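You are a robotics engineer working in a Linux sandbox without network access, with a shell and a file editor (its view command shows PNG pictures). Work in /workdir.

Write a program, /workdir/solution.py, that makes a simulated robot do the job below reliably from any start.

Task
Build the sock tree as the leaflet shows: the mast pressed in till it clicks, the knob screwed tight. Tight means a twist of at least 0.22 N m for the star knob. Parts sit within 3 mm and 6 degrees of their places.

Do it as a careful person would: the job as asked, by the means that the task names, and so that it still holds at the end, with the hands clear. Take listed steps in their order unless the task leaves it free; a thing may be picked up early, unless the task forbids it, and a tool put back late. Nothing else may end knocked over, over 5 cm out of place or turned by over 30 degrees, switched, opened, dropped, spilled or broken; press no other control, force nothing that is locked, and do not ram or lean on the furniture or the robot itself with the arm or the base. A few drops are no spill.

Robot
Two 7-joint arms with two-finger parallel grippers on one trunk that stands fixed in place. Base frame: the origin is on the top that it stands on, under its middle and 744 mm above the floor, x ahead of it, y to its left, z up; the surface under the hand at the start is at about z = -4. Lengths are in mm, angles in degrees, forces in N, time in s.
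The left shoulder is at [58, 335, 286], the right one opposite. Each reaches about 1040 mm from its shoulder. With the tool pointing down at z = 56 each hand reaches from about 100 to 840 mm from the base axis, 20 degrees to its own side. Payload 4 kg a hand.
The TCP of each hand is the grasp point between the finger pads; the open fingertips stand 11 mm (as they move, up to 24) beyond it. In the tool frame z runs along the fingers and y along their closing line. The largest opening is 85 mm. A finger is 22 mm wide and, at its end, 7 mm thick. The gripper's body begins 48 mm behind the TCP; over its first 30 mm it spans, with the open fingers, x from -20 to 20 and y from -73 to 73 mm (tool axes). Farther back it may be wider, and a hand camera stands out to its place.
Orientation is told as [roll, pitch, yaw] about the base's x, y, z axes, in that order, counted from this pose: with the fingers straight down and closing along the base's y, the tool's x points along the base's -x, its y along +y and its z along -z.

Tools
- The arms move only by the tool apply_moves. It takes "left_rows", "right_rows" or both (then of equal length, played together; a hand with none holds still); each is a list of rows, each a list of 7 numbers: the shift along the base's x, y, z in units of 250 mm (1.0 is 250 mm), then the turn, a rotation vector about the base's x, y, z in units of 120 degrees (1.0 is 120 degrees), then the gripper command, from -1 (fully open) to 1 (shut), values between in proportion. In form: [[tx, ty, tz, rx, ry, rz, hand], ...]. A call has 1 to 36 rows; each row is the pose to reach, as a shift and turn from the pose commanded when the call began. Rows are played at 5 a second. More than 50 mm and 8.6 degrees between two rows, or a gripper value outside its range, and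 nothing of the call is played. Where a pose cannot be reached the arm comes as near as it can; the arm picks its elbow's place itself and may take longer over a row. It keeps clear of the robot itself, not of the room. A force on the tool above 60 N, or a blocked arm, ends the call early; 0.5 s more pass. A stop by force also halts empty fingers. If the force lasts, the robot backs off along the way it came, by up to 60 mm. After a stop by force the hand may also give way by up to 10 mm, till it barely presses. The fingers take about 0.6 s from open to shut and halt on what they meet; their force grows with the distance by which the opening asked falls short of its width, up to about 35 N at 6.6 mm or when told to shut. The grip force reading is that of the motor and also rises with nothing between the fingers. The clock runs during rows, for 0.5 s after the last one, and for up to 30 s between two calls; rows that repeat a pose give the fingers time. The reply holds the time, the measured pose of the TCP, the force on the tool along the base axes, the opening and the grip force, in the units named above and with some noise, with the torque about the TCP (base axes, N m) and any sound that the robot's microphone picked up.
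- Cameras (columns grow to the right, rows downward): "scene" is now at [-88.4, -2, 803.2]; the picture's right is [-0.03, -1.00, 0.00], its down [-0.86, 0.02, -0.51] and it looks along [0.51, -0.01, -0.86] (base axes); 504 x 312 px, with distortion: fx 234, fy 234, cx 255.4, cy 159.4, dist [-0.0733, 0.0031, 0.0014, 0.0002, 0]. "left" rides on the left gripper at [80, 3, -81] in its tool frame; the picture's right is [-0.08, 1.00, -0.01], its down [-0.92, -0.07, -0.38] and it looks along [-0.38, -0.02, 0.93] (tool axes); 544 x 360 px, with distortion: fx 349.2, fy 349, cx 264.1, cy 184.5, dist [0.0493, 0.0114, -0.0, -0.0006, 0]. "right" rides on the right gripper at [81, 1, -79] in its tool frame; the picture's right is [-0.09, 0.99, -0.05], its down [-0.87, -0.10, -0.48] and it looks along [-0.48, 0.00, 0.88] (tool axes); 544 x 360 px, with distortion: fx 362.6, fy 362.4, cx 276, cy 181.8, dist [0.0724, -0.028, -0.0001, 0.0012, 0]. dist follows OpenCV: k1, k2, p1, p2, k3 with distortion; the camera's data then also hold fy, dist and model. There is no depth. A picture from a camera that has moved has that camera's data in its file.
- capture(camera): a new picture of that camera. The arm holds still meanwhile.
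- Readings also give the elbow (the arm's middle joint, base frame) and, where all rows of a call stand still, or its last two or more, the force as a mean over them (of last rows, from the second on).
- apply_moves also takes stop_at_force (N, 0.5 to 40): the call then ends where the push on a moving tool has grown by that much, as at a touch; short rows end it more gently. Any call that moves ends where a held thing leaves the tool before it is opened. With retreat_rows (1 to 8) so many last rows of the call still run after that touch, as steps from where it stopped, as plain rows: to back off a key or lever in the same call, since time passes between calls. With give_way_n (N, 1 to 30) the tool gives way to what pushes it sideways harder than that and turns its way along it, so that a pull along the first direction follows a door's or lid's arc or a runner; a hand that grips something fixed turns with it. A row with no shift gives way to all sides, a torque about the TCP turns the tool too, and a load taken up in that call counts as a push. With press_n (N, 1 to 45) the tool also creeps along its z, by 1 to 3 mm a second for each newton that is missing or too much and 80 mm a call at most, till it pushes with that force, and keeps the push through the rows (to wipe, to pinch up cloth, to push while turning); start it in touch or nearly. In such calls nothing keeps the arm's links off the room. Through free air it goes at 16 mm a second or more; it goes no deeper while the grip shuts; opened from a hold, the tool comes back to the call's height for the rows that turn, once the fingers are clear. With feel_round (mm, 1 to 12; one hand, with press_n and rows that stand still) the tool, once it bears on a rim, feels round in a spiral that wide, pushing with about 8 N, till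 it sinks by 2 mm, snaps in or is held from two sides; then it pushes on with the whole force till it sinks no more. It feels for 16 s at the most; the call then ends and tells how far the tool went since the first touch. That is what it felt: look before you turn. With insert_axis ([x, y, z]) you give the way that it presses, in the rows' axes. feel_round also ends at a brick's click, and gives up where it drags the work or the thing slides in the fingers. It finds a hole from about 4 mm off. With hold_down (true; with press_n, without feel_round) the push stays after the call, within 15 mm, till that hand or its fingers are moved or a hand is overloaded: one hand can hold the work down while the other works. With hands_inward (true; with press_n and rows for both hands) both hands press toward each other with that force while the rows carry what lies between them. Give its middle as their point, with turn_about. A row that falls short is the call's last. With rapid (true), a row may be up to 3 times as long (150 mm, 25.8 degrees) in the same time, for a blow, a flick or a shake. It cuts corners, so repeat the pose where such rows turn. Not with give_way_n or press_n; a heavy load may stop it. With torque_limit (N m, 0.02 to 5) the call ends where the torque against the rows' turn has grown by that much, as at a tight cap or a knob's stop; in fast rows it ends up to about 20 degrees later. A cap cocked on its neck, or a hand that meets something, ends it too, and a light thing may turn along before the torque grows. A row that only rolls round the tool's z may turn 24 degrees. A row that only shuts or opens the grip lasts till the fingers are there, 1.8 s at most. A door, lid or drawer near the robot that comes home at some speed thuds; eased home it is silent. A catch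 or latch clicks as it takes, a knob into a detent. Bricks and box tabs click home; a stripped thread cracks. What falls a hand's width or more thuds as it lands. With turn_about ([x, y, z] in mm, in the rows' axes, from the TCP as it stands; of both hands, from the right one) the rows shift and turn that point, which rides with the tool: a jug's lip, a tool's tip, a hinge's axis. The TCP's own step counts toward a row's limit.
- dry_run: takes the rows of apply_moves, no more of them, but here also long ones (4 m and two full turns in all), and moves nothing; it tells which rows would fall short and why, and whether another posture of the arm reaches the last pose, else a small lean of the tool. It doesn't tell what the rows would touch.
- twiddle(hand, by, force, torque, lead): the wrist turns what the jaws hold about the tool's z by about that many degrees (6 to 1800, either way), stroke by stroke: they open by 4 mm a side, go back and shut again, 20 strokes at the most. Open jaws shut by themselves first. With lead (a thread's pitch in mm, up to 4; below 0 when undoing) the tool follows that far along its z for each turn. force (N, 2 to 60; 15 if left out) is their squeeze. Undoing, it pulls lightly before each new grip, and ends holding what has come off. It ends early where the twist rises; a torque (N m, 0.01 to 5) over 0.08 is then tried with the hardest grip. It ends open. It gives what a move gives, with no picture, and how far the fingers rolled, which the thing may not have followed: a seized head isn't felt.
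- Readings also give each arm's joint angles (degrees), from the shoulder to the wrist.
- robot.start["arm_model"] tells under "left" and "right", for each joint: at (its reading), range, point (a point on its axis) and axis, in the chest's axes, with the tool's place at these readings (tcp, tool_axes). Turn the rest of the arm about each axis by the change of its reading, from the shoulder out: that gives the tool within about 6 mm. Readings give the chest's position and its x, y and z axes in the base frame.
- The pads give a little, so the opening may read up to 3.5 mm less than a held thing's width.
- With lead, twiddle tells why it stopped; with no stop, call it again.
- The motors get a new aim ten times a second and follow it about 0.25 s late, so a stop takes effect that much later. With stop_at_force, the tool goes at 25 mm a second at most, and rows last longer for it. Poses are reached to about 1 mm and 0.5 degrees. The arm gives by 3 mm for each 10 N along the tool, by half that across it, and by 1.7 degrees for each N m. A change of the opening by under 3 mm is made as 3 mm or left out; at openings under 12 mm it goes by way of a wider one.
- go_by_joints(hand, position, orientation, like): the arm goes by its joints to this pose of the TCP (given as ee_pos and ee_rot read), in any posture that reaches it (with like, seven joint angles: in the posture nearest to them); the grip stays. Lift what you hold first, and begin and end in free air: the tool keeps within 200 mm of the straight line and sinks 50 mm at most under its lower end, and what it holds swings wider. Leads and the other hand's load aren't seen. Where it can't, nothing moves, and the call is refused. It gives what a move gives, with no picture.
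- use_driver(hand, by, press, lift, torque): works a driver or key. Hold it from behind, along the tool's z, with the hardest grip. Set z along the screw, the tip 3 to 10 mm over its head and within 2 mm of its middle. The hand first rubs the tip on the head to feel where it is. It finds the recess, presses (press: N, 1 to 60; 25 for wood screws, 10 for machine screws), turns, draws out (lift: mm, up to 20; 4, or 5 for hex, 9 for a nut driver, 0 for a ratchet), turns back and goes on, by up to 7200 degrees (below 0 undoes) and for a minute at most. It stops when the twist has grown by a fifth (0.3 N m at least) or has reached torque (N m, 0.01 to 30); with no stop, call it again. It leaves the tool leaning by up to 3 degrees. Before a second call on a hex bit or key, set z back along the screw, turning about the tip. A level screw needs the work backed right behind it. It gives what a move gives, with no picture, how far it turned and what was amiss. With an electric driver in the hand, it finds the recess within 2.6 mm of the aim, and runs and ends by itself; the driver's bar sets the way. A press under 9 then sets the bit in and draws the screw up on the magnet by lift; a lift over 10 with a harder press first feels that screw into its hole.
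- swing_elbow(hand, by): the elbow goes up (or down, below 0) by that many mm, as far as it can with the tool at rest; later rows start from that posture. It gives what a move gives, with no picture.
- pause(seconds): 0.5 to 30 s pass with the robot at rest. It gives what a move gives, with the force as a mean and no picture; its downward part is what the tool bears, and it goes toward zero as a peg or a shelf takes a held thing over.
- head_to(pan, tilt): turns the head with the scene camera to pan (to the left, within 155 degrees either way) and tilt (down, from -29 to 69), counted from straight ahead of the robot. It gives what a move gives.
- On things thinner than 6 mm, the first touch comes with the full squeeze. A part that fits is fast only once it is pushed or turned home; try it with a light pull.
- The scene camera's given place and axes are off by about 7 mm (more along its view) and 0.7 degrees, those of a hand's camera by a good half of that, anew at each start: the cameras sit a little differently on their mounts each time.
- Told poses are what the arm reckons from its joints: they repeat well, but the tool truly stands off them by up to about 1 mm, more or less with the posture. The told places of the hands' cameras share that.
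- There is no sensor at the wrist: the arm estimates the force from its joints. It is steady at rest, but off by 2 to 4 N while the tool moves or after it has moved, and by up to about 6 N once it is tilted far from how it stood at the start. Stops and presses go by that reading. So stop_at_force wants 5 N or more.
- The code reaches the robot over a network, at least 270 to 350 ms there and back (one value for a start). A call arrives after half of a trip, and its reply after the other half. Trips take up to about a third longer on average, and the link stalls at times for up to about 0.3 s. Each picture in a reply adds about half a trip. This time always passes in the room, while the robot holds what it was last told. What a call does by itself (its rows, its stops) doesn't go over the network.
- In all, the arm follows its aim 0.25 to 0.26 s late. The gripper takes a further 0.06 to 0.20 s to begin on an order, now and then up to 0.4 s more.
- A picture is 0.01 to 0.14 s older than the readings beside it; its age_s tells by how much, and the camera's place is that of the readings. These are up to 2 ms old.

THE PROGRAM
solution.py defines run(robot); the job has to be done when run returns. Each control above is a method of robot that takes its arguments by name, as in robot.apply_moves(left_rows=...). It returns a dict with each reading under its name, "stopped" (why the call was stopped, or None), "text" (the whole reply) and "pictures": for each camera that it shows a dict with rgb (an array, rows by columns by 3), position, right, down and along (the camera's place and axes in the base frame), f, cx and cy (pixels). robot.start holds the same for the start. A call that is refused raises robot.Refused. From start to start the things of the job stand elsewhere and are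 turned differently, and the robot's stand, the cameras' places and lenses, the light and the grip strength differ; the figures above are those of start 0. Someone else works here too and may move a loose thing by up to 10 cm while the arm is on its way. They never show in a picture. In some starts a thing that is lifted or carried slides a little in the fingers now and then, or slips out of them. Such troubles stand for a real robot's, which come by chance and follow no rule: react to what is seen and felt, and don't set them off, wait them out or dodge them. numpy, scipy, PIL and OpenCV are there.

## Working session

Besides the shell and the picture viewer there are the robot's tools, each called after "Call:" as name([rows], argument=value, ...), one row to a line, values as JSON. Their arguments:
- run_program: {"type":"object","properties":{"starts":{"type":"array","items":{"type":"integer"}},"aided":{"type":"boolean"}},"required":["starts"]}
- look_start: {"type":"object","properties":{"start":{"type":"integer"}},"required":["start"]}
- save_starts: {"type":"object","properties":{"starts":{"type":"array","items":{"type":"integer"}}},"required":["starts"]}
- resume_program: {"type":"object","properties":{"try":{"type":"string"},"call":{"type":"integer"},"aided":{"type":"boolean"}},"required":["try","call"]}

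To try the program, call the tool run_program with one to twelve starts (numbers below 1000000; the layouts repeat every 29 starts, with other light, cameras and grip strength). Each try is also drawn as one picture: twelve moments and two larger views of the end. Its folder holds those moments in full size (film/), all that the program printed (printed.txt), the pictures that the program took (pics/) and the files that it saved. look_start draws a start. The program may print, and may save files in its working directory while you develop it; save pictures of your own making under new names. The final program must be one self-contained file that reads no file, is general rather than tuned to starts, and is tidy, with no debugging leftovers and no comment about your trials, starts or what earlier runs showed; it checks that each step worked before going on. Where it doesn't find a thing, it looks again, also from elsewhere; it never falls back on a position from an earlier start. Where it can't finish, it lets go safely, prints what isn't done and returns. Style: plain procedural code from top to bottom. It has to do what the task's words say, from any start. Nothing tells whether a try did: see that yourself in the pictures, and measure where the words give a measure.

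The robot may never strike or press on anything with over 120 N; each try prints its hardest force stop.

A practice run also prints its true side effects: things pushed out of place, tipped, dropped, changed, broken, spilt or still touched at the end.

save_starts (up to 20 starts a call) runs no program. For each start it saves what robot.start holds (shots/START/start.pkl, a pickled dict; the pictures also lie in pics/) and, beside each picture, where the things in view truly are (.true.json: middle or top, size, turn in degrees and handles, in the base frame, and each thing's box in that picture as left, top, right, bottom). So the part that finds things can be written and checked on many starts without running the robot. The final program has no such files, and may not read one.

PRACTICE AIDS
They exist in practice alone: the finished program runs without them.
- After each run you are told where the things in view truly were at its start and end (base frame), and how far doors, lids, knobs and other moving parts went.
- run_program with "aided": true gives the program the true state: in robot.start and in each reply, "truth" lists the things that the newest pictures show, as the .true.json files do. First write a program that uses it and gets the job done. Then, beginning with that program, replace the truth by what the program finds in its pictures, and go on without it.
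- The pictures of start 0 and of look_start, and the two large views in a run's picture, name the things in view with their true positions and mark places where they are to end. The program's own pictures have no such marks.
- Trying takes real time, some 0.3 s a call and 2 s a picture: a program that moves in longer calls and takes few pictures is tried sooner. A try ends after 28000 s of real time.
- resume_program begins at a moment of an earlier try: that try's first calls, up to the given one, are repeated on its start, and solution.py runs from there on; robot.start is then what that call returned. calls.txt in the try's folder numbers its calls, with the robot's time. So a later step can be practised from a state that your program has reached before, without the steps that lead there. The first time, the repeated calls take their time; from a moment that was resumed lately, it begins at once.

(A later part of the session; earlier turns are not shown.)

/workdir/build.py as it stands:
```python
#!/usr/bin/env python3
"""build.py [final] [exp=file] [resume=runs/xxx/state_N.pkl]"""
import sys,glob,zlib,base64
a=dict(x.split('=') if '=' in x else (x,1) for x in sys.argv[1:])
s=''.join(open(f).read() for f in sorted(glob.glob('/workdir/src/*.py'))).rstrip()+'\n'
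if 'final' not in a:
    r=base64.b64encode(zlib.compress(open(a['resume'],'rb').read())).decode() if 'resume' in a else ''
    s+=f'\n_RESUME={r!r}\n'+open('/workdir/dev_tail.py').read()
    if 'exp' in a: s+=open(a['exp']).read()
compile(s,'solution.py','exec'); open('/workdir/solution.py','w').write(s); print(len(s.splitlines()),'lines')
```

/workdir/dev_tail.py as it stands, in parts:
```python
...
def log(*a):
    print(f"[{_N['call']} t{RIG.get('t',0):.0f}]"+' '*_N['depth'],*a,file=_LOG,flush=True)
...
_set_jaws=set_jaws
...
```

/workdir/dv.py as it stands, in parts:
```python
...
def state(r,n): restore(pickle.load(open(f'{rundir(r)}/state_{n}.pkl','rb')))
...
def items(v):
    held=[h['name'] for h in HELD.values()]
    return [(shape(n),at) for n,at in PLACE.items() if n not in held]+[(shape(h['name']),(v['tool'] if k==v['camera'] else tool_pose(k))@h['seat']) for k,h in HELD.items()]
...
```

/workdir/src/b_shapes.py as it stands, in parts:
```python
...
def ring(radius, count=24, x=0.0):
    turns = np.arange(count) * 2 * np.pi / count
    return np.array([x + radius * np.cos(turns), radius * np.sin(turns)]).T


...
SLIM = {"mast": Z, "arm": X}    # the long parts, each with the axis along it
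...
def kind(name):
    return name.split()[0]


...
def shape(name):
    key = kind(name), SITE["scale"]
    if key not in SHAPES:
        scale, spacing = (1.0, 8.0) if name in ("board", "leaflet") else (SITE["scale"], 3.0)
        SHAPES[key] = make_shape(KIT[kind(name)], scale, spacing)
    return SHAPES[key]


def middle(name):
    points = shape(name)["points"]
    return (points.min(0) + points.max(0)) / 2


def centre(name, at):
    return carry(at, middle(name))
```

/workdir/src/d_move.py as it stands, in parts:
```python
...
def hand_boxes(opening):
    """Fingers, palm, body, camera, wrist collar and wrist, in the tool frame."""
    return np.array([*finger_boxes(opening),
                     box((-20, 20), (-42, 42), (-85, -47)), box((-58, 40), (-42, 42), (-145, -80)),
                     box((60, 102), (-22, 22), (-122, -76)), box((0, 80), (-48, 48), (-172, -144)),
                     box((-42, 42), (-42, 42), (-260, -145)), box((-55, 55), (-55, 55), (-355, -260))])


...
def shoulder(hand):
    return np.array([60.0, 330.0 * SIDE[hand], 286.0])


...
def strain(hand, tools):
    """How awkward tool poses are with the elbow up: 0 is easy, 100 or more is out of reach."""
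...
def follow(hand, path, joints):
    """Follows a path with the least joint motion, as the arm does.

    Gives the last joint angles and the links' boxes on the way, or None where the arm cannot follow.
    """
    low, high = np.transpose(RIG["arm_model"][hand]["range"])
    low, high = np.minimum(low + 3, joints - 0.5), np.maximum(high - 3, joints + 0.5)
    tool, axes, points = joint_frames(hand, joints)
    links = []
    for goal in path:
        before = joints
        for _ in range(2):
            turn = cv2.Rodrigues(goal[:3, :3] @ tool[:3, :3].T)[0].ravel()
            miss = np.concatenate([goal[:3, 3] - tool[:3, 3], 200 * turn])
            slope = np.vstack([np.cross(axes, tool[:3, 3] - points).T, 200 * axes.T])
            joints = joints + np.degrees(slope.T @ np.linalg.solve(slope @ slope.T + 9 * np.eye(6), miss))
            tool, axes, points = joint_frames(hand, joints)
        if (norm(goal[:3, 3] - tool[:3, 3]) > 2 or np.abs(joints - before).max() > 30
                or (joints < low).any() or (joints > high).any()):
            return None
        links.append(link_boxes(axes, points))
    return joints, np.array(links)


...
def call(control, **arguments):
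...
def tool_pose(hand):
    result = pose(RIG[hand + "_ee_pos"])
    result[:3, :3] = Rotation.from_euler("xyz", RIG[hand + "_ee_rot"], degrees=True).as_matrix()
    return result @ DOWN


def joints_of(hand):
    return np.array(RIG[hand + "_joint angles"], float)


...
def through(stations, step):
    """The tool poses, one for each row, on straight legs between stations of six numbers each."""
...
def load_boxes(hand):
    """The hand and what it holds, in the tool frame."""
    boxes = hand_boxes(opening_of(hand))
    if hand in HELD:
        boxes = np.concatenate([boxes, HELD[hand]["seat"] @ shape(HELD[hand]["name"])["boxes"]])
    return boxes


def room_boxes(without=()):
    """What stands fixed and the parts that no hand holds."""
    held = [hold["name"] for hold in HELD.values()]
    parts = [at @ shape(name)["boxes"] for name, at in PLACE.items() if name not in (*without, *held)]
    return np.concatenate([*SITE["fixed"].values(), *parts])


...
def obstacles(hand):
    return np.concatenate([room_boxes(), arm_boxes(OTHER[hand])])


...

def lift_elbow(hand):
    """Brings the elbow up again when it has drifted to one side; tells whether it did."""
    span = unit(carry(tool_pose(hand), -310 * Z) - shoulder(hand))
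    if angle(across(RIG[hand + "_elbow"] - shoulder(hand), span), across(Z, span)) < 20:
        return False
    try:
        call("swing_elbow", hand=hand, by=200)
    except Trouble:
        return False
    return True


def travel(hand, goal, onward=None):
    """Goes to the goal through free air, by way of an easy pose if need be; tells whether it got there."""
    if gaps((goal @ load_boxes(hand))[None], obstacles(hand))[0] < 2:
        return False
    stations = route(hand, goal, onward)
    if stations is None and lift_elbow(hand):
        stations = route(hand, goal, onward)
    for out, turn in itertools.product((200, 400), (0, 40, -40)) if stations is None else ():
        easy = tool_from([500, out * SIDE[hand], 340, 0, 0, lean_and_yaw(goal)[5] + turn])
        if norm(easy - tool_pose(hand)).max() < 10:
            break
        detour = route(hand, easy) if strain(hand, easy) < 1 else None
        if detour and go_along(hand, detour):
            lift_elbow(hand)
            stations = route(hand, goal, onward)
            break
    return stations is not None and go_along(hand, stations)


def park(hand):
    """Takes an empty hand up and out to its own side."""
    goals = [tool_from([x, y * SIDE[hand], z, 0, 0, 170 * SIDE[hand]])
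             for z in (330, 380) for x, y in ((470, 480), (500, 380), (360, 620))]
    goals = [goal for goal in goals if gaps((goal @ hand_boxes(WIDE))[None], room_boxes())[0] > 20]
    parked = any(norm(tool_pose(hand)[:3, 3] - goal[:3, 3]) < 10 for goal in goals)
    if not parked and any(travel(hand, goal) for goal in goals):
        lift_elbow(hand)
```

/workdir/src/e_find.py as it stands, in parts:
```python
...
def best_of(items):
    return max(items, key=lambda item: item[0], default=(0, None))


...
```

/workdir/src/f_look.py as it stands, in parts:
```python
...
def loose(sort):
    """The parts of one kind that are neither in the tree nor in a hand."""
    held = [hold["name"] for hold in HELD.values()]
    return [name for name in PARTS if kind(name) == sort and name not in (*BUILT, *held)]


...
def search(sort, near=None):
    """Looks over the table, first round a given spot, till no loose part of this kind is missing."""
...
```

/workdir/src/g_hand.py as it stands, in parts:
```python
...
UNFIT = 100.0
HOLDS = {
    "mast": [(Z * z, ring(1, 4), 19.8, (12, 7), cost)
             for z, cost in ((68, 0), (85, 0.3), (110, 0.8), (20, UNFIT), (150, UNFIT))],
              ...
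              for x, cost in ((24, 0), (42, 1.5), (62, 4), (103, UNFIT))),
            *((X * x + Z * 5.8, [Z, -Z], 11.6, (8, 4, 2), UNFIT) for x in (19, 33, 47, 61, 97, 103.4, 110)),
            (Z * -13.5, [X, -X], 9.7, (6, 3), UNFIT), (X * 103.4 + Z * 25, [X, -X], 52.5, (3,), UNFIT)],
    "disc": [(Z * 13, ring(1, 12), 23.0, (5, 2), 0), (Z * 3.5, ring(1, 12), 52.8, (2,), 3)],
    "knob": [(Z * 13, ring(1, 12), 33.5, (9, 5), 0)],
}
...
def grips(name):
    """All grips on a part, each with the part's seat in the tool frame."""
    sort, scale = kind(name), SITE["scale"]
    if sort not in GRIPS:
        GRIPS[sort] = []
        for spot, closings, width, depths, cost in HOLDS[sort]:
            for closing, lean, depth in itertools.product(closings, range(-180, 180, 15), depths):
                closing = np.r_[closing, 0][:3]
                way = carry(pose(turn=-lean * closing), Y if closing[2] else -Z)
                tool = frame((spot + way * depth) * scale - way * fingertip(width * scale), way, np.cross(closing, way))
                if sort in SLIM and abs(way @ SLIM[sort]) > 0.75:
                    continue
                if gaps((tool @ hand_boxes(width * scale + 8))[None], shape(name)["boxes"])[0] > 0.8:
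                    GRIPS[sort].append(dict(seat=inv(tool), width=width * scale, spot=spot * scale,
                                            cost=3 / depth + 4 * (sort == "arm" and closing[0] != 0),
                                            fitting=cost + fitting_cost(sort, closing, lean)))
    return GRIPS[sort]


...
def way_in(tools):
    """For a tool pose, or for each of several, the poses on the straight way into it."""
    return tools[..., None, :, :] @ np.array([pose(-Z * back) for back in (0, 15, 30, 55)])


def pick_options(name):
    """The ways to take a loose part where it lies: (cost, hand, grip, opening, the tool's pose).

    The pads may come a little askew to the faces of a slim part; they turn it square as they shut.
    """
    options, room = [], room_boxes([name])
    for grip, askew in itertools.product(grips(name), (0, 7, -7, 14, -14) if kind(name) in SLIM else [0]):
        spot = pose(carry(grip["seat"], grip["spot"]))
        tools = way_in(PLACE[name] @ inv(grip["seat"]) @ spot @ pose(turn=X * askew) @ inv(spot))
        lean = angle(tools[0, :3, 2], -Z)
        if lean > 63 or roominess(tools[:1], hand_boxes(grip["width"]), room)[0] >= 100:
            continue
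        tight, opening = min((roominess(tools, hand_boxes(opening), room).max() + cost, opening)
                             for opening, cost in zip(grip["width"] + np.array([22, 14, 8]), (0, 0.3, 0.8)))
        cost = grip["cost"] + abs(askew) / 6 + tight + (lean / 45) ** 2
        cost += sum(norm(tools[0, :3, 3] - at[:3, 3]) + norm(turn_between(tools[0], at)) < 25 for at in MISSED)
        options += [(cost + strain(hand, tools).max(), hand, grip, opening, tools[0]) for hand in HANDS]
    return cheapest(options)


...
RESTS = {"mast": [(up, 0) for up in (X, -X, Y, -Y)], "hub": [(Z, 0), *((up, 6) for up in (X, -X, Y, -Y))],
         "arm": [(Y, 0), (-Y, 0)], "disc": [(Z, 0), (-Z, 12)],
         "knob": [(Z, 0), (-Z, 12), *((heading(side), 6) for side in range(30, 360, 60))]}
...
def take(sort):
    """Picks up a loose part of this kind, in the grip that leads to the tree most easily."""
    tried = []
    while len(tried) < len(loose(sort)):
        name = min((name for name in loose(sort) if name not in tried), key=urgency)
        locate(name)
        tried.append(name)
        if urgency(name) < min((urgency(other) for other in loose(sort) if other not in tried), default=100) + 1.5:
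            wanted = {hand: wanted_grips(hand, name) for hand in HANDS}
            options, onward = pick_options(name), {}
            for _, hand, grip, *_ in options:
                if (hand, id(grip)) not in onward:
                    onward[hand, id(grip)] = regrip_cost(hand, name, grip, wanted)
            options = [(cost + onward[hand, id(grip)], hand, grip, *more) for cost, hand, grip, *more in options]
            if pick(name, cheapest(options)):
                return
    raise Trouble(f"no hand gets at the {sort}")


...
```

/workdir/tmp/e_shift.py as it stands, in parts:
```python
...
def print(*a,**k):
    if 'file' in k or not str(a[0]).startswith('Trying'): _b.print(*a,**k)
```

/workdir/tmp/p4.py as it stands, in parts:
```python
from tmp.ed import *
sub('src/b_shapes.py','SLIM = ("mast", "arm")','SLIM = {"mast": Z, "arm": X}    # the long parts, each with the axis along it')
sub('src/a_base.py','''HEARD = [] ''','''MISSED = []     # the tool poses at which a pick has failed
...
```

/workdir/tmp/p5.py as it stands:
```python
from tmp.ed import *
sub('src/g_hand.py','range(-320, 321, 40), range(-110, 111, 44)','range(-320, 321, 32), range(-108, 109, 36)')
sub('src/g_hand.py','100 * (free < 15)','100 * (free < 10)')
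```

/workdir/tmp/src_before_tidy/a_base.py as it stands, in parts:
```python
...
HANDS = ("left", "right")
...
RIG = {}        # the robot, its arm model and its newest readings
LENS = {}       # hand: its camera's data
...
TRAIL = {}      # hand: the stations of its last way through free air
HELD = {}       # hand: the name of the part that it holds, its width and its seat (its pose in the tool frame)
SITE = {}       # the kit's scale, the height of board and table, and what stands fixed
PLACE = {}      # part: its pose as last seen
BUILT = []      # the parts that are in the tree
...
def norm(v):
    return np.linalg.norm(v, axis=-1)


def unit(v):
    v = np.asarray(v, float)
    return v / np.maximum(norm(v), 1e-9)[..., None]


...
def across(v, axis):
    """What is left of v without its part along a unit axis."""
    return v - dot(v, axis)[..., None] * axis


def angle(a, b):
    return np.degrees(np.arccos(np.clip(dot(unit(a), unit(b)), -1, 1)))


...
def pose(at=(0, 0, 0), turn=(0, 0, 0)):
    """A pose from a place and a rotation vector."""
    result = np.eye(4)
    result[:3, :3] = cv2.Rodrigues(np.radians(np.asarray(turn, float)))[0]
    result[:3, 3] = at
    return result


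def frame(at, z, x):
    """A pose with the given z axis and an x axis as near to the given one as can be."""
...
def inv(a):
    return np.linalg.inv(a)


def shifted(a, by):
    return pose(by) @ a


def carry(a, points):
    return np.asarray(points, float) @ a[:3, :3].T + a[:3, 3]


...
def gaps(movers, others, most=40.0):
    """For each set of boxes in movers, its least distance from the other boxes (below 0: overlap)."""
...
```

```bash
cd /workdir && cat > tmp/feas.py <<'E'
from dv import *
import re, multiprocessing as mp
def job(a):
    r,name,nb,seed=a
    for n in sorted(int(re.findall(r'state_(\d+)',f)[0]) for f in glob.glob(f'runs/{r}/state_*')):
        state(r,n)
        if len(BUILT)==nb and not HELD: break
    if name=='arm': name=loose('arm')[0]
    rng=np.random.default_rng(seed); out=[]
    for _ in range(10):
        while 1:
            up=RESTS[kind(name)][rng.integers(min(3,len(RESTS[kind(name)])))][0]
            rest = inv(frame(middle(name), up, np.roll(up, 1) + 0.1)); rest = shifted(rest, Z * (0.2 - carry(rest, shape(name)["points"])[:, 2].min()))
            d=rng.normal(0,90,2); 
            at=PLACE['foot']@pose((*d,11*SITE['scale'] if norm(d)<60 else 0),Z*rng.uniform(0,360))@rest
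            if gaps((at@shape(name)['boxes'])[None],room_boxes([name]))[0]>-0.5: break
        PLACE[name]=at; o=pick_options(name)
        if not o:
            room=room_boxes([name]); res=[]
            for grip in grips(name):
                tools = way_in(at @ inv(grip["seat"])); lean = angle(tools[0, :3, 2], -Z)
                if lean<80:
                    b=tools[:,None]@hand_boxes(grip['width']+8); s=min(strain(h,tools).max() for h in HANDS)
                    res.append((gaps(b,room,10.).min()-50*(s>=100),b,lean))
            g,b,lean=best_of(res)
            things={**{n:PLACE[n]@shape(n)['boxes'] for n in PLACE if n!=name},**{k:np.array(v) for k,v in SITE['fixed'].items()}}
            out.append(f"{r} {name} {nb} up{up} at{centre(name,at)-PLACE['foot'][:3,3]} best {g:.1f} lean {lean:.0f} {[n for n,t in things.items() if gaps(b,t,10.).min()<1]}")
    return out
jobs=[(r,n,nb,i) for i,r in enumerate(['022_start30','022_start32','022_start33','022_start65']) for n,nb in(('hub',2),('arm',4),('arm',6),('disc',7),('knob',8))]
print('\n'.join(sorted(sum(mp.Pool(2).map(job,jobs),[]),key=lambda s:s[12:])))
E
time ./py tmp/feas.py
```

```text
022_start32 arm 1 4 up[-0. -1. -0.] at[-23.2   9.4  16.9] best -0.7 lean 30 ['foot']
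022_start33 arm 4 6 up[-0. -1. -0.] at[-12.5 -58.6  18.4] best -0.8 lean 30 ['foot']
022_start32 arm 4 6 up[-0. -1. -0.] at[-23.2   9.5  16.9] best -0.7 lean 30 ['foot']
022_start32 arm 4 6 up[0. 1. 0.] at[ -17.  -169.9    6. ] best 0.6 lean 15 ['board']
022_start65 disc 7 up[0. 0. 1.] at[ 54.5 -12.1  21.3] best -1.8 lean 30 ['foot']
022_start32 disc 7 up[0. 0. 1.] at[ 6.6 53.6 20. ] best -2.1 lean 30 ['foot', 'arm 2']
022_start65 disc 7 up[0. 0. 1.] at[-40.7  38.3  21.3] best -1.8 lean 30 ['foot']
022_start30 disc 7 up[0. 0. 1.] at[-59.8  -4.2  19.3] best -2.2 lean 30 ['foot']
022_start32 disc 7 up[0. 0. 1.] at[110.3 -11.    9.1] best -1.6 lean 30 ['board']
022_start32 disc 7 up[0. 0. 1.] at[45.4 -5.4 20. ] best -2.2 lean 30 ['foot', 'arm 3']
022_start33 hub 2 up[-1. -0. -0.] at[-13.5 -58.4  43.2] best -8.6 lean 60 ['foot', 'mast']
022_start65 hub 2 up[-1. -0. -0.] at[-16.2  47.2  42.1] best -6.5 lean 45 ['foot', 'mast']
022_start65 hub 2 up[-1. -0. -0.] at[13.3 54.  42.1] best -7.6 lean 30 ['foot', 'mast']
022_start30 knob 8 up[-0. -0. -1.] at[  18.9 -111.8   10. ] best 1.7 lean 15 []
022_start30 knob 8 up[-0. -0. -1.] at[  8.8 -92.6  10. ] best -0.6 lean 30 ['foot', 'board']
022_start65 knob 8 up[-0. -0. -1.] at[ 54.6 -12.1  22.6] best -1.1 lean 30 ['foot']
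022_start33 knob 8 up[-0. -0. -1.] at[-0.7 47.4 23.2] best -1.0 lean 30 ['foot']
022_start32 knob 8 up[-0. -0. -1.] at[-22.4  88.   10.4] best -0.9 lean 30 ['board']
022_start33 knob 8 up[-0. -0. -1.] at[-43.2  -7.4  23.2] best -1.0 lean 30 ['foot']
022_start30 knob 8 up[-0. -0. -1.] at[-44.   38.1  20.5] best -1.5 lean 30 ['foot']
022_start30 knob 8 up[-0. -0. -1.] at[-59.8  -4.5  20.5] best -1.5 lean 30 ['foot']
022_start32 knob 8 up[-0. -0. -1.] at[135.5 -76.   10.4] best 1.4 lean 15 []
022_start32 knob 8 up[-0. -0. -1.] at[44.8  8.9 21.3] best -1.4 lean 30 ['foot']
022_start30 knob 8 up[0.9 0.5 0. ] at[  49.4 -113.3   14.7] best -1.2 lean 30 ['board']
real	1m1.382s
user	1m54.026s
sys	0m0.124s
```

```bash
cd /workdir && cat > tmp/t.py <<'E'
from tmp.ed import *
B,C,D,E_,F,G,H=['src/'+n+'.py' for n in('b_shapes','c_see','d_move','e_find','f_look','g_hand','h_build')]
sub(G,'19.8, (12, 7), cost)','19.8, (12, 7, 3), cost)')
sub(G,'11.6, (8, 4, 2), UNFIT)','11.6, (8, 4, 2, -1.5, -5), UNFIT)')
sub(G,'''(Z * 13, ring(1, 12), 23.0, (5, 2), 0), (Z * 3.5''','''(Z * 13, ring(1, 12), 23.0, (5, 2), 0), (Z * 21.5, ring(1, 12), 23.0, (7.5,), 1.5),
             (Z * 3.5''')
sub(G,'''33.5, (9, 5), 0)],''','''33.5, (9, 5), 0), (Z * 6, ring(1, 12), 33.5, (5,), UNFIT)],''')
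sub(G,'''                if sort in SLIM and abs(way @ SLIM[sort]) > 0.75:
''','''                slant = abs(way @ SLIM.get(sort, 0 * Z))
                if slant > 0.75 or depth + 11 * slant < 1.9:
''')
sub(G,'cost=3 / depth + 4','cost=3 / max(depth, 1) + 4')
sub(G,'''    """Picks up a loose part of this kind, in the grip that leads to the tree most easily."""
''','''    """Picks up a loose part of this kind, in the grip that leads to the tree most easily."""
    if "lost at" in SITE:
        search(sort)
''')
sub(D,'''    if not parked and any(travel(hand, goal) for goal in goals):
''','''    if not parked and any(travel(hand, goal) for goal in goals):
        right_shoulder(hand)
''')
sub(D,'''def travel(''','''def right_shoulder(hand):
    """Turns a shoulder that has tipped over backward round into its usual posture."""
    joints = joints_of(hand)
    if joints[1] < 0:
        joints[:3] -= np.copysign((180, 2 * joints[1], 180), joints[:3])
        call("go_by_joints", hand=hand, position=RIG[hand + "_ee_pos"], orientation=RIG[hand + "_ee_rot"],
             like=joints.tolist())


def travel(''')
E
./py tmp/t.py; sed -i 's/right_shoulder/untip_shoulder/' src/d_move.py; time ./py tmp/feas.py; ls runs/022_start44/state_*; ls runs/022_start34/state_*
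```

```text
022_start33 hub 2 up[-1. -0. -0.] at[-13.5 -58.4  43.2] best -8.6 lean 60 ['foot', 'mast']
022_start65 hub 2 up[-1. -0. -0.] at[-16.2  47.2  42.1] best -6.5 lean 45 ['foot', 'mast']
022_start65 hub 2 up[-1. -0. -0.] at[13.3 54.  42.1] best -7.6 lean 30 ['foot', 'mast']
022_start30 knob 8 up[0.9 0.5 0. ] at[  49.4 -113.3   14.7] best -1.2 lean 30 ['board']
runs/022_start44/state_0.pkl
runs/022_start44/state_107.pkl
runs/022_start44/state_111.pkl
runs/022_start44/state_120.pkl
runs/022_start44/state_128.pkl
runs/022_start44/state_129.pkl
runs/022_start44/state_133.pkl
runs/022_start44/state_151.pkl
runs/022_start44/state_157.pkl
runs/022_start44/state_164.pkl
runs/022_start44/state_176.pkl
runs/022_start44/state_182.pkl
runs/022_start44/state_38.pkl
runs/022_start44/state_42.pkl
runs/022_start44/state_51.pkl
runs/022_start44/state_65.pkl
runs/022_start44/state_74.pkl
runs/022_start44/state_75.pkl
runs/022_start44/state_80.pkl
runs/022_start44/state_97.pkl
runs/022_start34/state_0.pkl
runs/022_start34/state_108.pkl
runs/022_start34/state_116.pkl
runs/022_start34/state_117.pkl
runs/022_start34/state_121.pkl
runs/022_start34/state_139.pkl
runs/022_start34/state_144.pkl
runs/022_start34/state_152.pkl
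runs/022_start34/state_166.pkl
runs/022_start34/state_168.pkl
runs/022_start34/state_185.pkl
runs/022_start34/state_191.pkl
runs/022_start34/state_202.pkl
runs/022_start34/state_220.pkl
runs/022_start34/state_225.pkl
runs/022_start34/state_233.pkl
runs/022_start34/state_247.pkl
runs/022_start34/state_256.pkl
runs/022_start34/state_257.pkl
runs/022_start34/state_259.pkl
runs/022_start34/state_260.pkl
runs/022_start34/state_264.pkl
runs/022_start34/state_276.pkl
runs/022_start34/state_279.pkl
runs/022_start34/state_296.pkl
runs/022_start34/state_303.pkl
runs/022_start34/state_308.pkl
runs/022_start34/state_314.pkl
runs/022_start34/state_318.pkl
runs/022_start34/state_324.pkl
runs/022_start34/state_328.pkl
runs/022_start34/state_334.pkl
runs/022_start34/state_338.pkl
runs/022_start34/state_339.pkl
runs/022_start34/state_38.pkl
runs/022_start34/state_42.pkl
runs/022_start34/state_54.pkl
runs/022_start34/state_63.pkl
runs/022_start34/state_64.pkl
runs/022_start34/state_68.pkl
runs/022_start34/state_85.pkl
runs/022_start34/state_95.pkl
runs/022_start34/state_99.pkl
real	1m9.831s
user	2m8.281s
sys	0m0.116s
```

```bash
cd /workdir && ./build.py resume=runs/022_start34/state_303.pkl
```

```text
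2055 lines
```

Call:
resume_program(try="022_start34", call=303, aided=true)

```text
start 34: the program ran to its end; ended at 1207 s after 131 calls; force stops 0; side effects: none; picture: runs/023_start34/film.png
truly, at the start (base frame, mm): square hub middle [314.0, 222.0, 14.0], turned 171.0 degrees; drying arm middle [606.0, 9.0, 9.0], turned 106.0 degrees; drying arm middle [447.0, -265.0, 26.0], turned 128.0 degrees; drying arm middle [494.0, -178.0, 26.0], turned -17.0 degrees; drying arm middle [644.0, -60.0, 3.0], turned 98.0 degrees; clamp disc middle [402.0, 291.0, 11.0], turned -122.0 degrees; wooden mast middle [460.0, 171.0, 19.0], turned 4.0 degrees; star knob middle [538.0, 324.0, 13.0], turned 12.0 degrees; sock tree foot middle [448.0, -8.0, 24.0], turned 93.0 degrees; sock tree board middle [476.0, -7.0, 9.0], turned 93.0 degrees; sock tree leaflet middle [184.0, 6.0, 127.0], turned 94.0 degrees
truly, at the end (base frame, mm): square hub middle [448.0, -8.0, 189.0], turned -88.0 degrees; drying arm middle [446.0, 71.0, 203.0], turned 92.0 degrees; drying arm middle [451.0, -87.0, 203.0], turned -88.0 degrees; drying arm middle [369.0, -11.0, 203.0], turned -178.0 degrees; drying arm middle [527.0, -6.0, 203.0], turned 2.0 degrees; clamp disc middle [449.0, -8.0, 220.0], turned -125.0 degrees; wooden mast middle [448.0, -8.0, 127.0], turned -87.0 degrees; star knob middle [448.0, -8.0, 239.0], turned -177.0 degrees; jar sealer head middle [549.0, -790.0, 268.0], slid to 0.2 (shut 0.0, open 33.0); new plum jam jar middle [287.0, -714.0, 152.0], turned 173.0 degrees; jar sealer pump middle [444.0, -824.0, 239.0], slid to -0.0 (shut 0.0, open 37.0); jar sealer middle [508.0, -801.0, 215.0], turned -177.0 degrees; canning lid middle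 [187.0, -720.0, 208.0], turned 173.0 degrees; new apple sauce jar middle [187.0, -720.0, 152.0], turned 173.0 degrees
truly, parts that move: jar sealer head slides from 0 (shut) to 33 (open) mm: 0.2 at the start, 0.2 to 0.2 on the way, 0.2 at the end; jar sealer pump slides from 0 (shut) to 37 (open) mm: -0 at the start, -0 to -0 on the way, -0 at the end
Trying again: no hand gets at the arm.
The sock tree is built.
calls 434 views 161 cpu 53 t 1206.9
```

```bash
cd /workdir && ./build.py resume=runs/022_start44/state_176.pkl
```

```text
2055 lines
```

Call:
resume_program(try="022_start44", call=176, aided=true)

```text
start 44: the program ran to its end; ended at 500 s after 7 calls; force stops 0; side effects: none; picture: runs/024_start44/film.png
truly, at the start (base frame, mm): square hub middle [548.0, 362.0, 17.0], turned -175.0 degrees; drying arm middle [622.0, -313.0, 28.0], turned 169.0 degrees; drying arm middle [518.0, -274.0, 29.0], turned 0.0 degrees; drying arm middle [529.0, -190.0, 29.0], turned 172.0 degrees; drying arm middle [516.0, -104.0, 12.0], turned 158.0 degrees; clamp disc middle [437.0, 311.0, 14.0], turned -53.0 degrees; wooden mast middle [484.0, 189.0, 21.0], turned 6.0 degrees; star knob middle [363.0, 331.0, 16.0], turned 38.0 degrees; sock tree foot middle [464.0, 21.0, 27.0], turned 96.0 degrees; sock tree board middle [493.0, 24.0, 12.0], turned 96.0 degrees; sock tree leaflet middle [182.0, 36.0, 130.0], turned 95.0 degrees
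truly, at the end (base frame, mm): square hub middle [465.0, 21.0, 191.0], turned 94.0 degrees; drying arm middle [622.0, -313.0, 28.0], turned 169.0 degrees; drying arm middle [518.0, -274.0, 29.0], turned 0.0 degrees; drying arm middle [529.0, -190.0, 29.0], turned 171.0 degrees; drying arm middle [524.0, -146.0, 31.0], turned 44.0 degrees; clamp disc middle [437.0, 311.0, 14.0], turned -53.0 degrees; wooden mast middle [464.0, 21.0, 129.0], turned 96.0 degrees; star knob middle [363.0, 331.0, 16.0], turned 38.0 degrees; canning lid middle [318.0, -673.0, 212.0], turned -159.0 degrees; new plum jam jar middle [318.0, -673.0, 156.0], turned -159.0 degrees; jar sealer head middle [599.0, -756.0, 279.0], slid to 0.2 (shut 0.0, open 35.0); jar sealer pump middle [491.0, -795.0, 249.0], slid to -0.0 (shut 0.0, open 39.0); jar sealer middle [556.0, -769.0, 224.0], turned -174.0 degrees; empty can middle [148.0, -698.0, 156.0], turned -164.0 degrees
truly, parts that move: jar sealer head slides from 0 (shut) to 35 (open) mm: 0.2 at the start, 0.2 to 0.2 on the way, 0.2 at the end; jar sealer pump slides from 0 (shut) to 39 (open) mm: -0 at the start, -0 to -0 on the way, -0 at the end
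Trying again: the arm cannot be brought over the tree.
Trying again: the arm cannot be brought over the tree.
Trying again: the arm cannot be brought over the tree.
Trying again: the arm cannot be brought over the tree.
Trying again: the arm cannot be brought over the tree.
Trying again: the arm cannot be brought over the tree.
Trying again: the arm cannot be brought over the tree.
Stopped: the arm cannot be brought over the tree. Not done: fit arm 1, fit arm 2, fit arm 3, fit arm 4, fit disc, fit knob, screw the knob tight.
calls 183 views 65 cpu 148 t 499.4
```

```bash
cd /workdir && cat > tmp/t.py <<'E'
from tmp.ed import *
import re
D='src/d_move.py'
s=open(D).read()
s=re.sub(r'def untip_shoulder.*?\n\n\n','',s,flags=re.S).replace('        untip_shoulder(hand)\n','')
open(D,'w').write(s)
fn(D,'lift_elbow','''def ease_posture(hand):
    """Turns a shoulder round that has tipped over backward, or lifts a drooping elbow; tells whether it did."""
    joints, tool = joints_of(hand), tool_pose(hand)
    span = unit(carry(tool, -310 * Z) - shoulder(hand))
    try:
        if -35 < joints[1] < 0 and gaps((tool @ load_boxes(hand))[None], obstacles(hand), 60.0)[0] > 50:
            joints[:3] -= np.copysign((180, 2 * joints[1], 180), joints[:3])
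            call("go_by_joints", hand=hand, position=RIG[hand + "_ee_pos"], orientation=RIG[hand + "_ee_rot"],
                 like=joints.tolist())
        elif angle(across(RIG[hand + "_elbow"] - shoulder(hand), span), across(Z, span)) > 20:
            call("swing_elbow", hand=hand, by=200)
        else:
            return False
    except Trouble:
        return False
    return True
''')
s=open(D).read().replace('lift_elbow','ease_posture'); open(D,'w').write(s)
E
./py tmp/t.py; ./build.py resume=runs/022_start44/state_176.pkl; grep -v "CHECKP\|update_pl" runs/023_start34/log.txt | head -42 | cut -c1-240
```

```text
2051 lines
[303 t704] build(arm)
[303 t704]  locate(arm 4)
[306 t716]   look([left, right], arr(26, 3), 215) -> view117 
[308 t724]   look([left], arr(26, 3), 215, list10) -> view118 
[308 t724]    detect(arm, [view117, view118], [<[380.3 -77.8   9.5] z[-19 -98   2] x[ 98 -19  -1]>]) -> [[0.49, <[380.7 -77.6   8.2] z[-20 -98   1] x[ 98 -20   0]>]] 
[308 t724]  options 0 []
[308 t724]  TROUBLE no hand gets at the arm
[308 t724] build(arm)
[308 t724]  locate(arm 4)
[310 t730]   look([left, right], arr(26, 3), 215) -> view119 
[311 t730]   > swing_elbow {'hand': 'left', 'by': 200} STOP: None {'left hand out of reach, approached as far as the arm can': 'row 1'} ([511.0, -37.0, 95.2], 'F', [1.0, -0.8, 0.2], 'M', [-0.12, 0.01, -0.48], 'w', 85.1)
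[314 t745]   look([left], arr(26, 3), 215, list13) -> view120 
[314 t745]    detect(arm, [view119, view120], [<[380.7 -77.6   8.2] z[-20 -98   1] x[ 98 -20   0]>]) -> [[0.48, <[380.8 -77.5   8.5] z[-20 -98   2] x[ 98 -20   0]>]] 
[314 t745]  options 3 [('8.02', 'right', '[97.8  0.   5.5]', '200.00'), ('8.39', 'right', '[91.8  0.   5.5]', '200.00'), ('8.51', 'right', '[97.8  0.   5.5]', '200.00')]
[318 t758]  ends_borne(arm 4, <[380.5 -77.9   8.5] z[-20 -98   2] x[ 98 -20   0]>, view121) -> True 
[318 t758]  unmoved(arm 4, view121) -> True 
[318 t758]  grasp(right, arm 4, {..}, <[ 488.2 -104.4   30.7] z[-49   8 -87] x[ 85 -18 -50]>)
[319 t758]   > apply_moves {'stop_at_force': 9} STOP: None  ([488.3, -104.8, 30.7], 'F', [0.2, -0.6, -1.6], 'M', [-0.05, 0.22, -0.06], 'w', 33.3)
[320 t763]   shut 11.6 29.7 [0.2, -0.6, -1.5]
[320 t763]  -> True
[321 t763]  ends_borne(arm 4, <[380.9 -77.9   9.3] z[-20 -98   2] x[ 98 -20  -1]>, view122) -> True 
[322 t765]  hand_over(right, list52)
[327 t780]   see_held(right, [view123, view124]) -> None 
[327 t780]      seat 0.16 d [-0.5  0.   0.9] [0.  0.2 0.1] c [ 496.8 -214.9  160.6] ([496.0, -215.0, 161.0], -157.0, 41)
[328 t785]   grasp(left, arm 4, {..}, <[ 532.9 -189.7  157.4] z[-27 -72 -64] x[ 81  18 -55]>)
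[329 t785]    > apply_moves {'stop_at_force': 9} STOP: None  ([533.0, -189.7, 156.7], 'F', [-0.2, -2.3, 3.0], 'M', [0.36, -0.27, -0.27], 'w', 26.7)
[330 t789]    shut 11.2 30.0 [-1.3, -1.5, 1.4]
[330 t789]   -> True
[330 t789]   let_go(right)
[332 t793]  -> True
[337 t810]  insert(left, 0, view125)
[337 t810]   look_on(left, <[465.7  -7.3 200. ] z[  0   0 100] x[100   6   0]>)
[340 t815]    look([right], arr(90, 3), 220, list36) -> view126 
[340 t815]   -> True
[342 t815]   see_tree([hub], [465.7  -7.3 209.3], [view125, view127]) -> None 
[342 t815]      tree 0.54 d [0.9 0.  0.1] [-0.1]
[342 t815]   see_held(left, [view127, view128]) -> None 3s
[342 t815]      seat 0.35 d [-1.1 -0.1  1. ] [ 0.   2.6 -0. ] c [526.9  -3.8 269.5] ([526.0, -4.0, 270.0], 3.0, 3)
[344 t821]   > apply_moves {'stop_at_force': 7} STOP: None  ([484.5, -6.2, 243.9], 'F', [-0.6, -0.3, 1.4], 'M', [-0.19, -0.12, 0.05], 'w', 11.2)
[346 t824]   see_tree([hub], [465.7  -7.3 209.3], [view125, view129]) -> None 
[346 t824]      tree 0.50 d [-0.  -0.1  0.3] [-0.1]
[346 t824]   see_held(left, [view129, view130]) -> None 
```

Call:
resume_program(try="022_start44", call=176, aided=true)

```text
start 44: the program ran to its end; ended at 626 s after 102 calls; force stops 0; side effects: none; picture: runs/025_start44/film.png
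truly, at the start (base frame, mm): square hub middle [548.0, 362.0, 17.0], turned -175.0 degrees; drying arm middle [622.0, -313.0, 28.0], turned 169.0 degrees; drying arm middle [518.0, -274.0, 29.0], turned 0.0 degrees; drying arm middle [529.0, -190.0, 29.0], turned 172.0 degrees; drying arm middle [516.0, -104.0, 12.0], turned 158.0 degrees; clamp disc middle [437.0, 311.0, 14.0], turned -53.0 degrees; wooden mast middle [484.0, 189.0, 21.0], turned 6.0 degrees; star knob middle [363.0, 331.0, 16.0], turned 38.0 degrees; sock tree foot middle [464.0, 21.0, 27.0], turned 96.0 degrees; sock tree board middle [493.0, 24.0, 12.0], turned 96.0 degrees; sock tree leaflet middle [182.0, 36.0, 130.0], turned 95.0 degrees
truly, at the end (base frame, mm): square hub middle [465.0, 21.0, 191.0], turned 94.0 degrees; drying arm middle [622.0, -313.0, 28.0], turned 169.0 degrees; drying arm middle [518.0, -274.0, 29.0], turned 0.0 degrees; drying arm middle [528.0, -190.0, 29.0], turned 172.0 degrees; drying arm middle [522.0, -145.0, 30.0], turned 46.0 degrees; clamp disc middle [437.0, 311.0, 14.0], turned -53.0 degrees; wooden mast middle [464.0, 21.0, 129.0], turned 96.0 degrees; star knob middle [363.0, 331.0, 16.0], turned 38.0 degrees; new plum jam jar middle [318.0, -673.0, 156.0], turned -159.0 degrees; jar sealer head middle [599.0, -756.0, 279.0], slid to 0.2 (shut 0.0, open 35.0); jar sealer pump middle [491.0, -795.0, 249.0], slid to -0.0 (shut 0.0, open 39.0); jar sealer middle [556.0, -769.0, 224.0], turned -174.0 degrees; canning lid middle [230.0, -739.0, 212.0], turned 179.0 degrees; new apple sauce jar middle [230.0, -739.0, 156.0], turned 179.0 degrees; empty can middle [148.0, -698.0, 156.0], turned -164.0 degrees
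truly, parts that move: jar sealer head slides from 0 (shut) to 35 (open) mm: 0.2 at the start, 0.2 to 0.2 on the way, 0.2 at the end; jar sealer pump slides from 0 (shut) to 39 (open) mm: -0 at the start, -0 to -0 on the way, -0 at the end
Trying again: the arm cannot be brought over the tree.
Trying again: the arm cannot be brought over the tree.
Trying again: the arm cannot be brought over the tree.
Trying again: the arm cannot be brought over the tree.
Trying again: the arm cannot be brought over the tree.
Trying again: the arm cannot be brought over the tree.
Trying again: the arm cannot be brought over the tree.
Stopped: the arm cannot be brought over the tree. Not done: fit arm 1, fit arm 2, fit arm 3, fit arm 4, fit disc, fit knob, screw the knob tight.
calls 278 views 65 cpu 135 t 626.2
```

```bash
cd /workdir && grep -v "CHECKP\|update_pl" runs/025_start44/log.txt | head -8 | cut -c1-420
```

```text
[176 t437] build(arm)
[176 t437]  put_down(right)
[176 t437]  -> False
[177 t437]  REFUSED go_by_joints it found no way there; nothing moved
[177 t437]  TRAVEL FAILED travel(right, <[511.8 -15.4 299.4] z[  2 -26 -97] x[ -7  96 -26]>, <[466.8 -15.4 287.4] z[  2 -26 -97] x[ -7  96 -26]>) [ 168.4  -23.1  141.2   76.4   14.    85.2 -162.2] None
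[178 t437]  REFUSED go_by_joints it found no way there; nothing moved
[178 t437]  TRAVEL FAILED travel(right, <[498.6  16.5 299.4] z[  2 -26 -97] x[ -7  96 -26]>, <[466.8 -15.4 287.4] z[  2 -26 -97] x[ -7  96 -26]>) [ 168.4  -23.1  141.2   76.4   14.    85.2 -162.2] None
[179 t437]  REFUSED go_by_joints it found no way there; nothing moved
```

```bash
cd /workdir && cat > tmp/t.py <<'E'
from tmp.ed import *
D='src/d_move.py'
fn(D,'ease_posture','''def lift_elbow(hand):
    """Brings the elbow up again when it has drifted to one side; tells whether it did."""
    span = unit(carry(tool_pose(hand), -310 * Z) - shoulder(hand))
    if angle(across(RIG[hand + "_elbow"] - shoulder(hand), span), across(Z, span)) < 20:
        return False
    try:
        call("swing_elbow", hand=hand, by=200)
    except Trouble:
        return False
    return True
''')
s=open(D).read().replace('ease_posture','lift_elbow'); open(D,'w').write(s)
E
./py tmp/t.py; sed -n '/^\[7[4-9] /p' runs/022_start44/log.txt | cut -c1-200; cat > tmp/t.py <<'E'
from dv import *
state('022_start44',80); st=TRAIL['right']
state('022_start44',75); j=joints_of('right'); print(j,np.array(st))
for p in through(st,40):
    f=follow('right',[p],j)
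    if not f: break
    j=f[0]; print(j)
E
./py tmp/t.py
```

```text
[74 t198]   look([right], arr(9, 3), 500, list23) -> view29 
[74 t198]   rough_foot([view28, view29], [0.94]) -> [0.50, <[464.8  20.6   7.2] z[  0   0 100] x[99 11  0]>, 0.94] 
[74 t198]   TROUBLE the tree was not in its place
[74 t198]   CHECKPOINT trouble 74
[75 t200] CHECKPOINT build 75
[75 t200] build(mast)
[77 t204]  > swing_elbow {'hand': 'right', 'by': 200} STOP: None {'right hand out of reach, approached as far as the arm can': 'row 1'} ([469.9, -479.8, 329.9], 'F', [-1.5, 0.2, -0.8], 'M', [-0.1, -0.
[ 105.    25.8   29.3   83.7   25.7   82.8 -137. ] [[ 268.2   64.1  332.7  -15.8  -35.3  125.7]
 [ 268.2   64.1  380.   -15.8  -35.3  125.7]
 [ 470.  -480.   380.     0.     0.   190. ]
 [ 470.  -480.   330.     0.    -0.   190. ]]
[ 105.    24.8   29.5   80.7   26.    86.2 -135.1]
[ 104.9   24.1   29.7   77.3   26.2   89.6 -133. ]
[ 103.3   18.3   29.2   83.7   26.8   86.8 -127.9]
[ 101.2   12.9   29.1   89.1   27.2   84.5 -122. ]
[  98.7    7.7   29.6   93.6   27.3   82.6 -115. ]
[  96.     2.9   30.6   97.2   27.2   81.1 -107. ]
[ 93.3  -1.4  32.6  99.9  26.9  79.9 -98. ]
[ 90.7  -5.2  35.6 101.8  26.3  79.1 -87.9]
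[ 88.5  -8.4  39.7 102.6  25.6  78.6 -77. ]
[ 86.9 -10.8  45.2 102.5  24.6  78.4 -65.3]
[ 86.3 -12.4  52.1 101.5  23.4  78.6 -53. ]
[ 87.1 -13.2  60.9  99.5  21.8  79.1 -40.1]
[ 90.6 -13.3  72.5  96.6  19.9  80.1 -27. ]
[ 98.4 -14.7  86.6  92.6  19.3  82.1 -15.7]
[106.  -19.9  95.1  87.7  22.8  86.2  -9. ]
[110.6 -26.   99.   81.7  27.1  91.4  -3.2]
[114.4 -31.7 101.7  74.6  31.2  97.1   3.5]
[113.4 -32.4 101.9  78.9  31.7  93.1   2.4]
[112.9 -33.4 102.3  83.   32.5  89.2   1.3]
```

```bash
cd /workdir && cat > tmp/t.py <<'E'
from tmp.ed import *
D,G='src/d_move.py','src/g_hand.py'
sub(D,'''    Gives the last joint angles and the links' boxes on the way, or None where the arm cannot follow.
    """
    low, high = np.transpose(RIG["arm_model"][hand]["range"])
''','''    Gives the last joint angles and the links' boxes on the way, or None where the arm cannot follow
    or its shoulder would tip over backward.
    """
    low, high = np.array(RIG["arm_model"][hand]["range"]).T
    if joints[1] > 0:
        low[1] = 0
''')
sub(G,'''np.array([22, 14, 8]), (0, 0.3, 0.8))''','''np.array([22, 14, 8, 5]), (0, 0.3, 0.8, 3))''')
E
./py tmp/t.py; cat > tmp/e_drop2.py <<'E'

_drive=drive
_D={'done':set()}
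def drive(hand,path,**o):
    rng=np.random.default_rng(int(abs(LENS['left']['f'])*1000)+len(BUILT))
    if hand in HELD and len(HELD)==1 and len(BUILT) in (2,5,6,7,8) and len(BUILT) not in _D['done']:
        h=HELD[hand]; r=[norm((centre(h['name'],p@h['seat'])-PLACE['foot'][:3,3])[:2]) for p in path]; R=rng.uniform(70,140)
        if min(r)<R<r[0]:
            k=int(np.argmax(np.array(r)<R)); _D['done'].add(len(BUILT))
            if _drive(hand,path[:k+1],**o):
                log('TESTDROP',h['name'],carry(inv(PLACE['foot']),centre(h['name'],tool_pose(hand)@h['seat'])))
                _set_jaws(hand,h['width']+10); _set_jaws(hand,0)
            return False
    return _drive(hand,path,**o)
import builtins as _b
def print(*a,**k):
    if 'file' in k or not str(a[0]).startswith('Trying'): _b.print(*a,**k)
E
./build.py exp=tmp/e_drop2.py
```

```text
2065 lines
```

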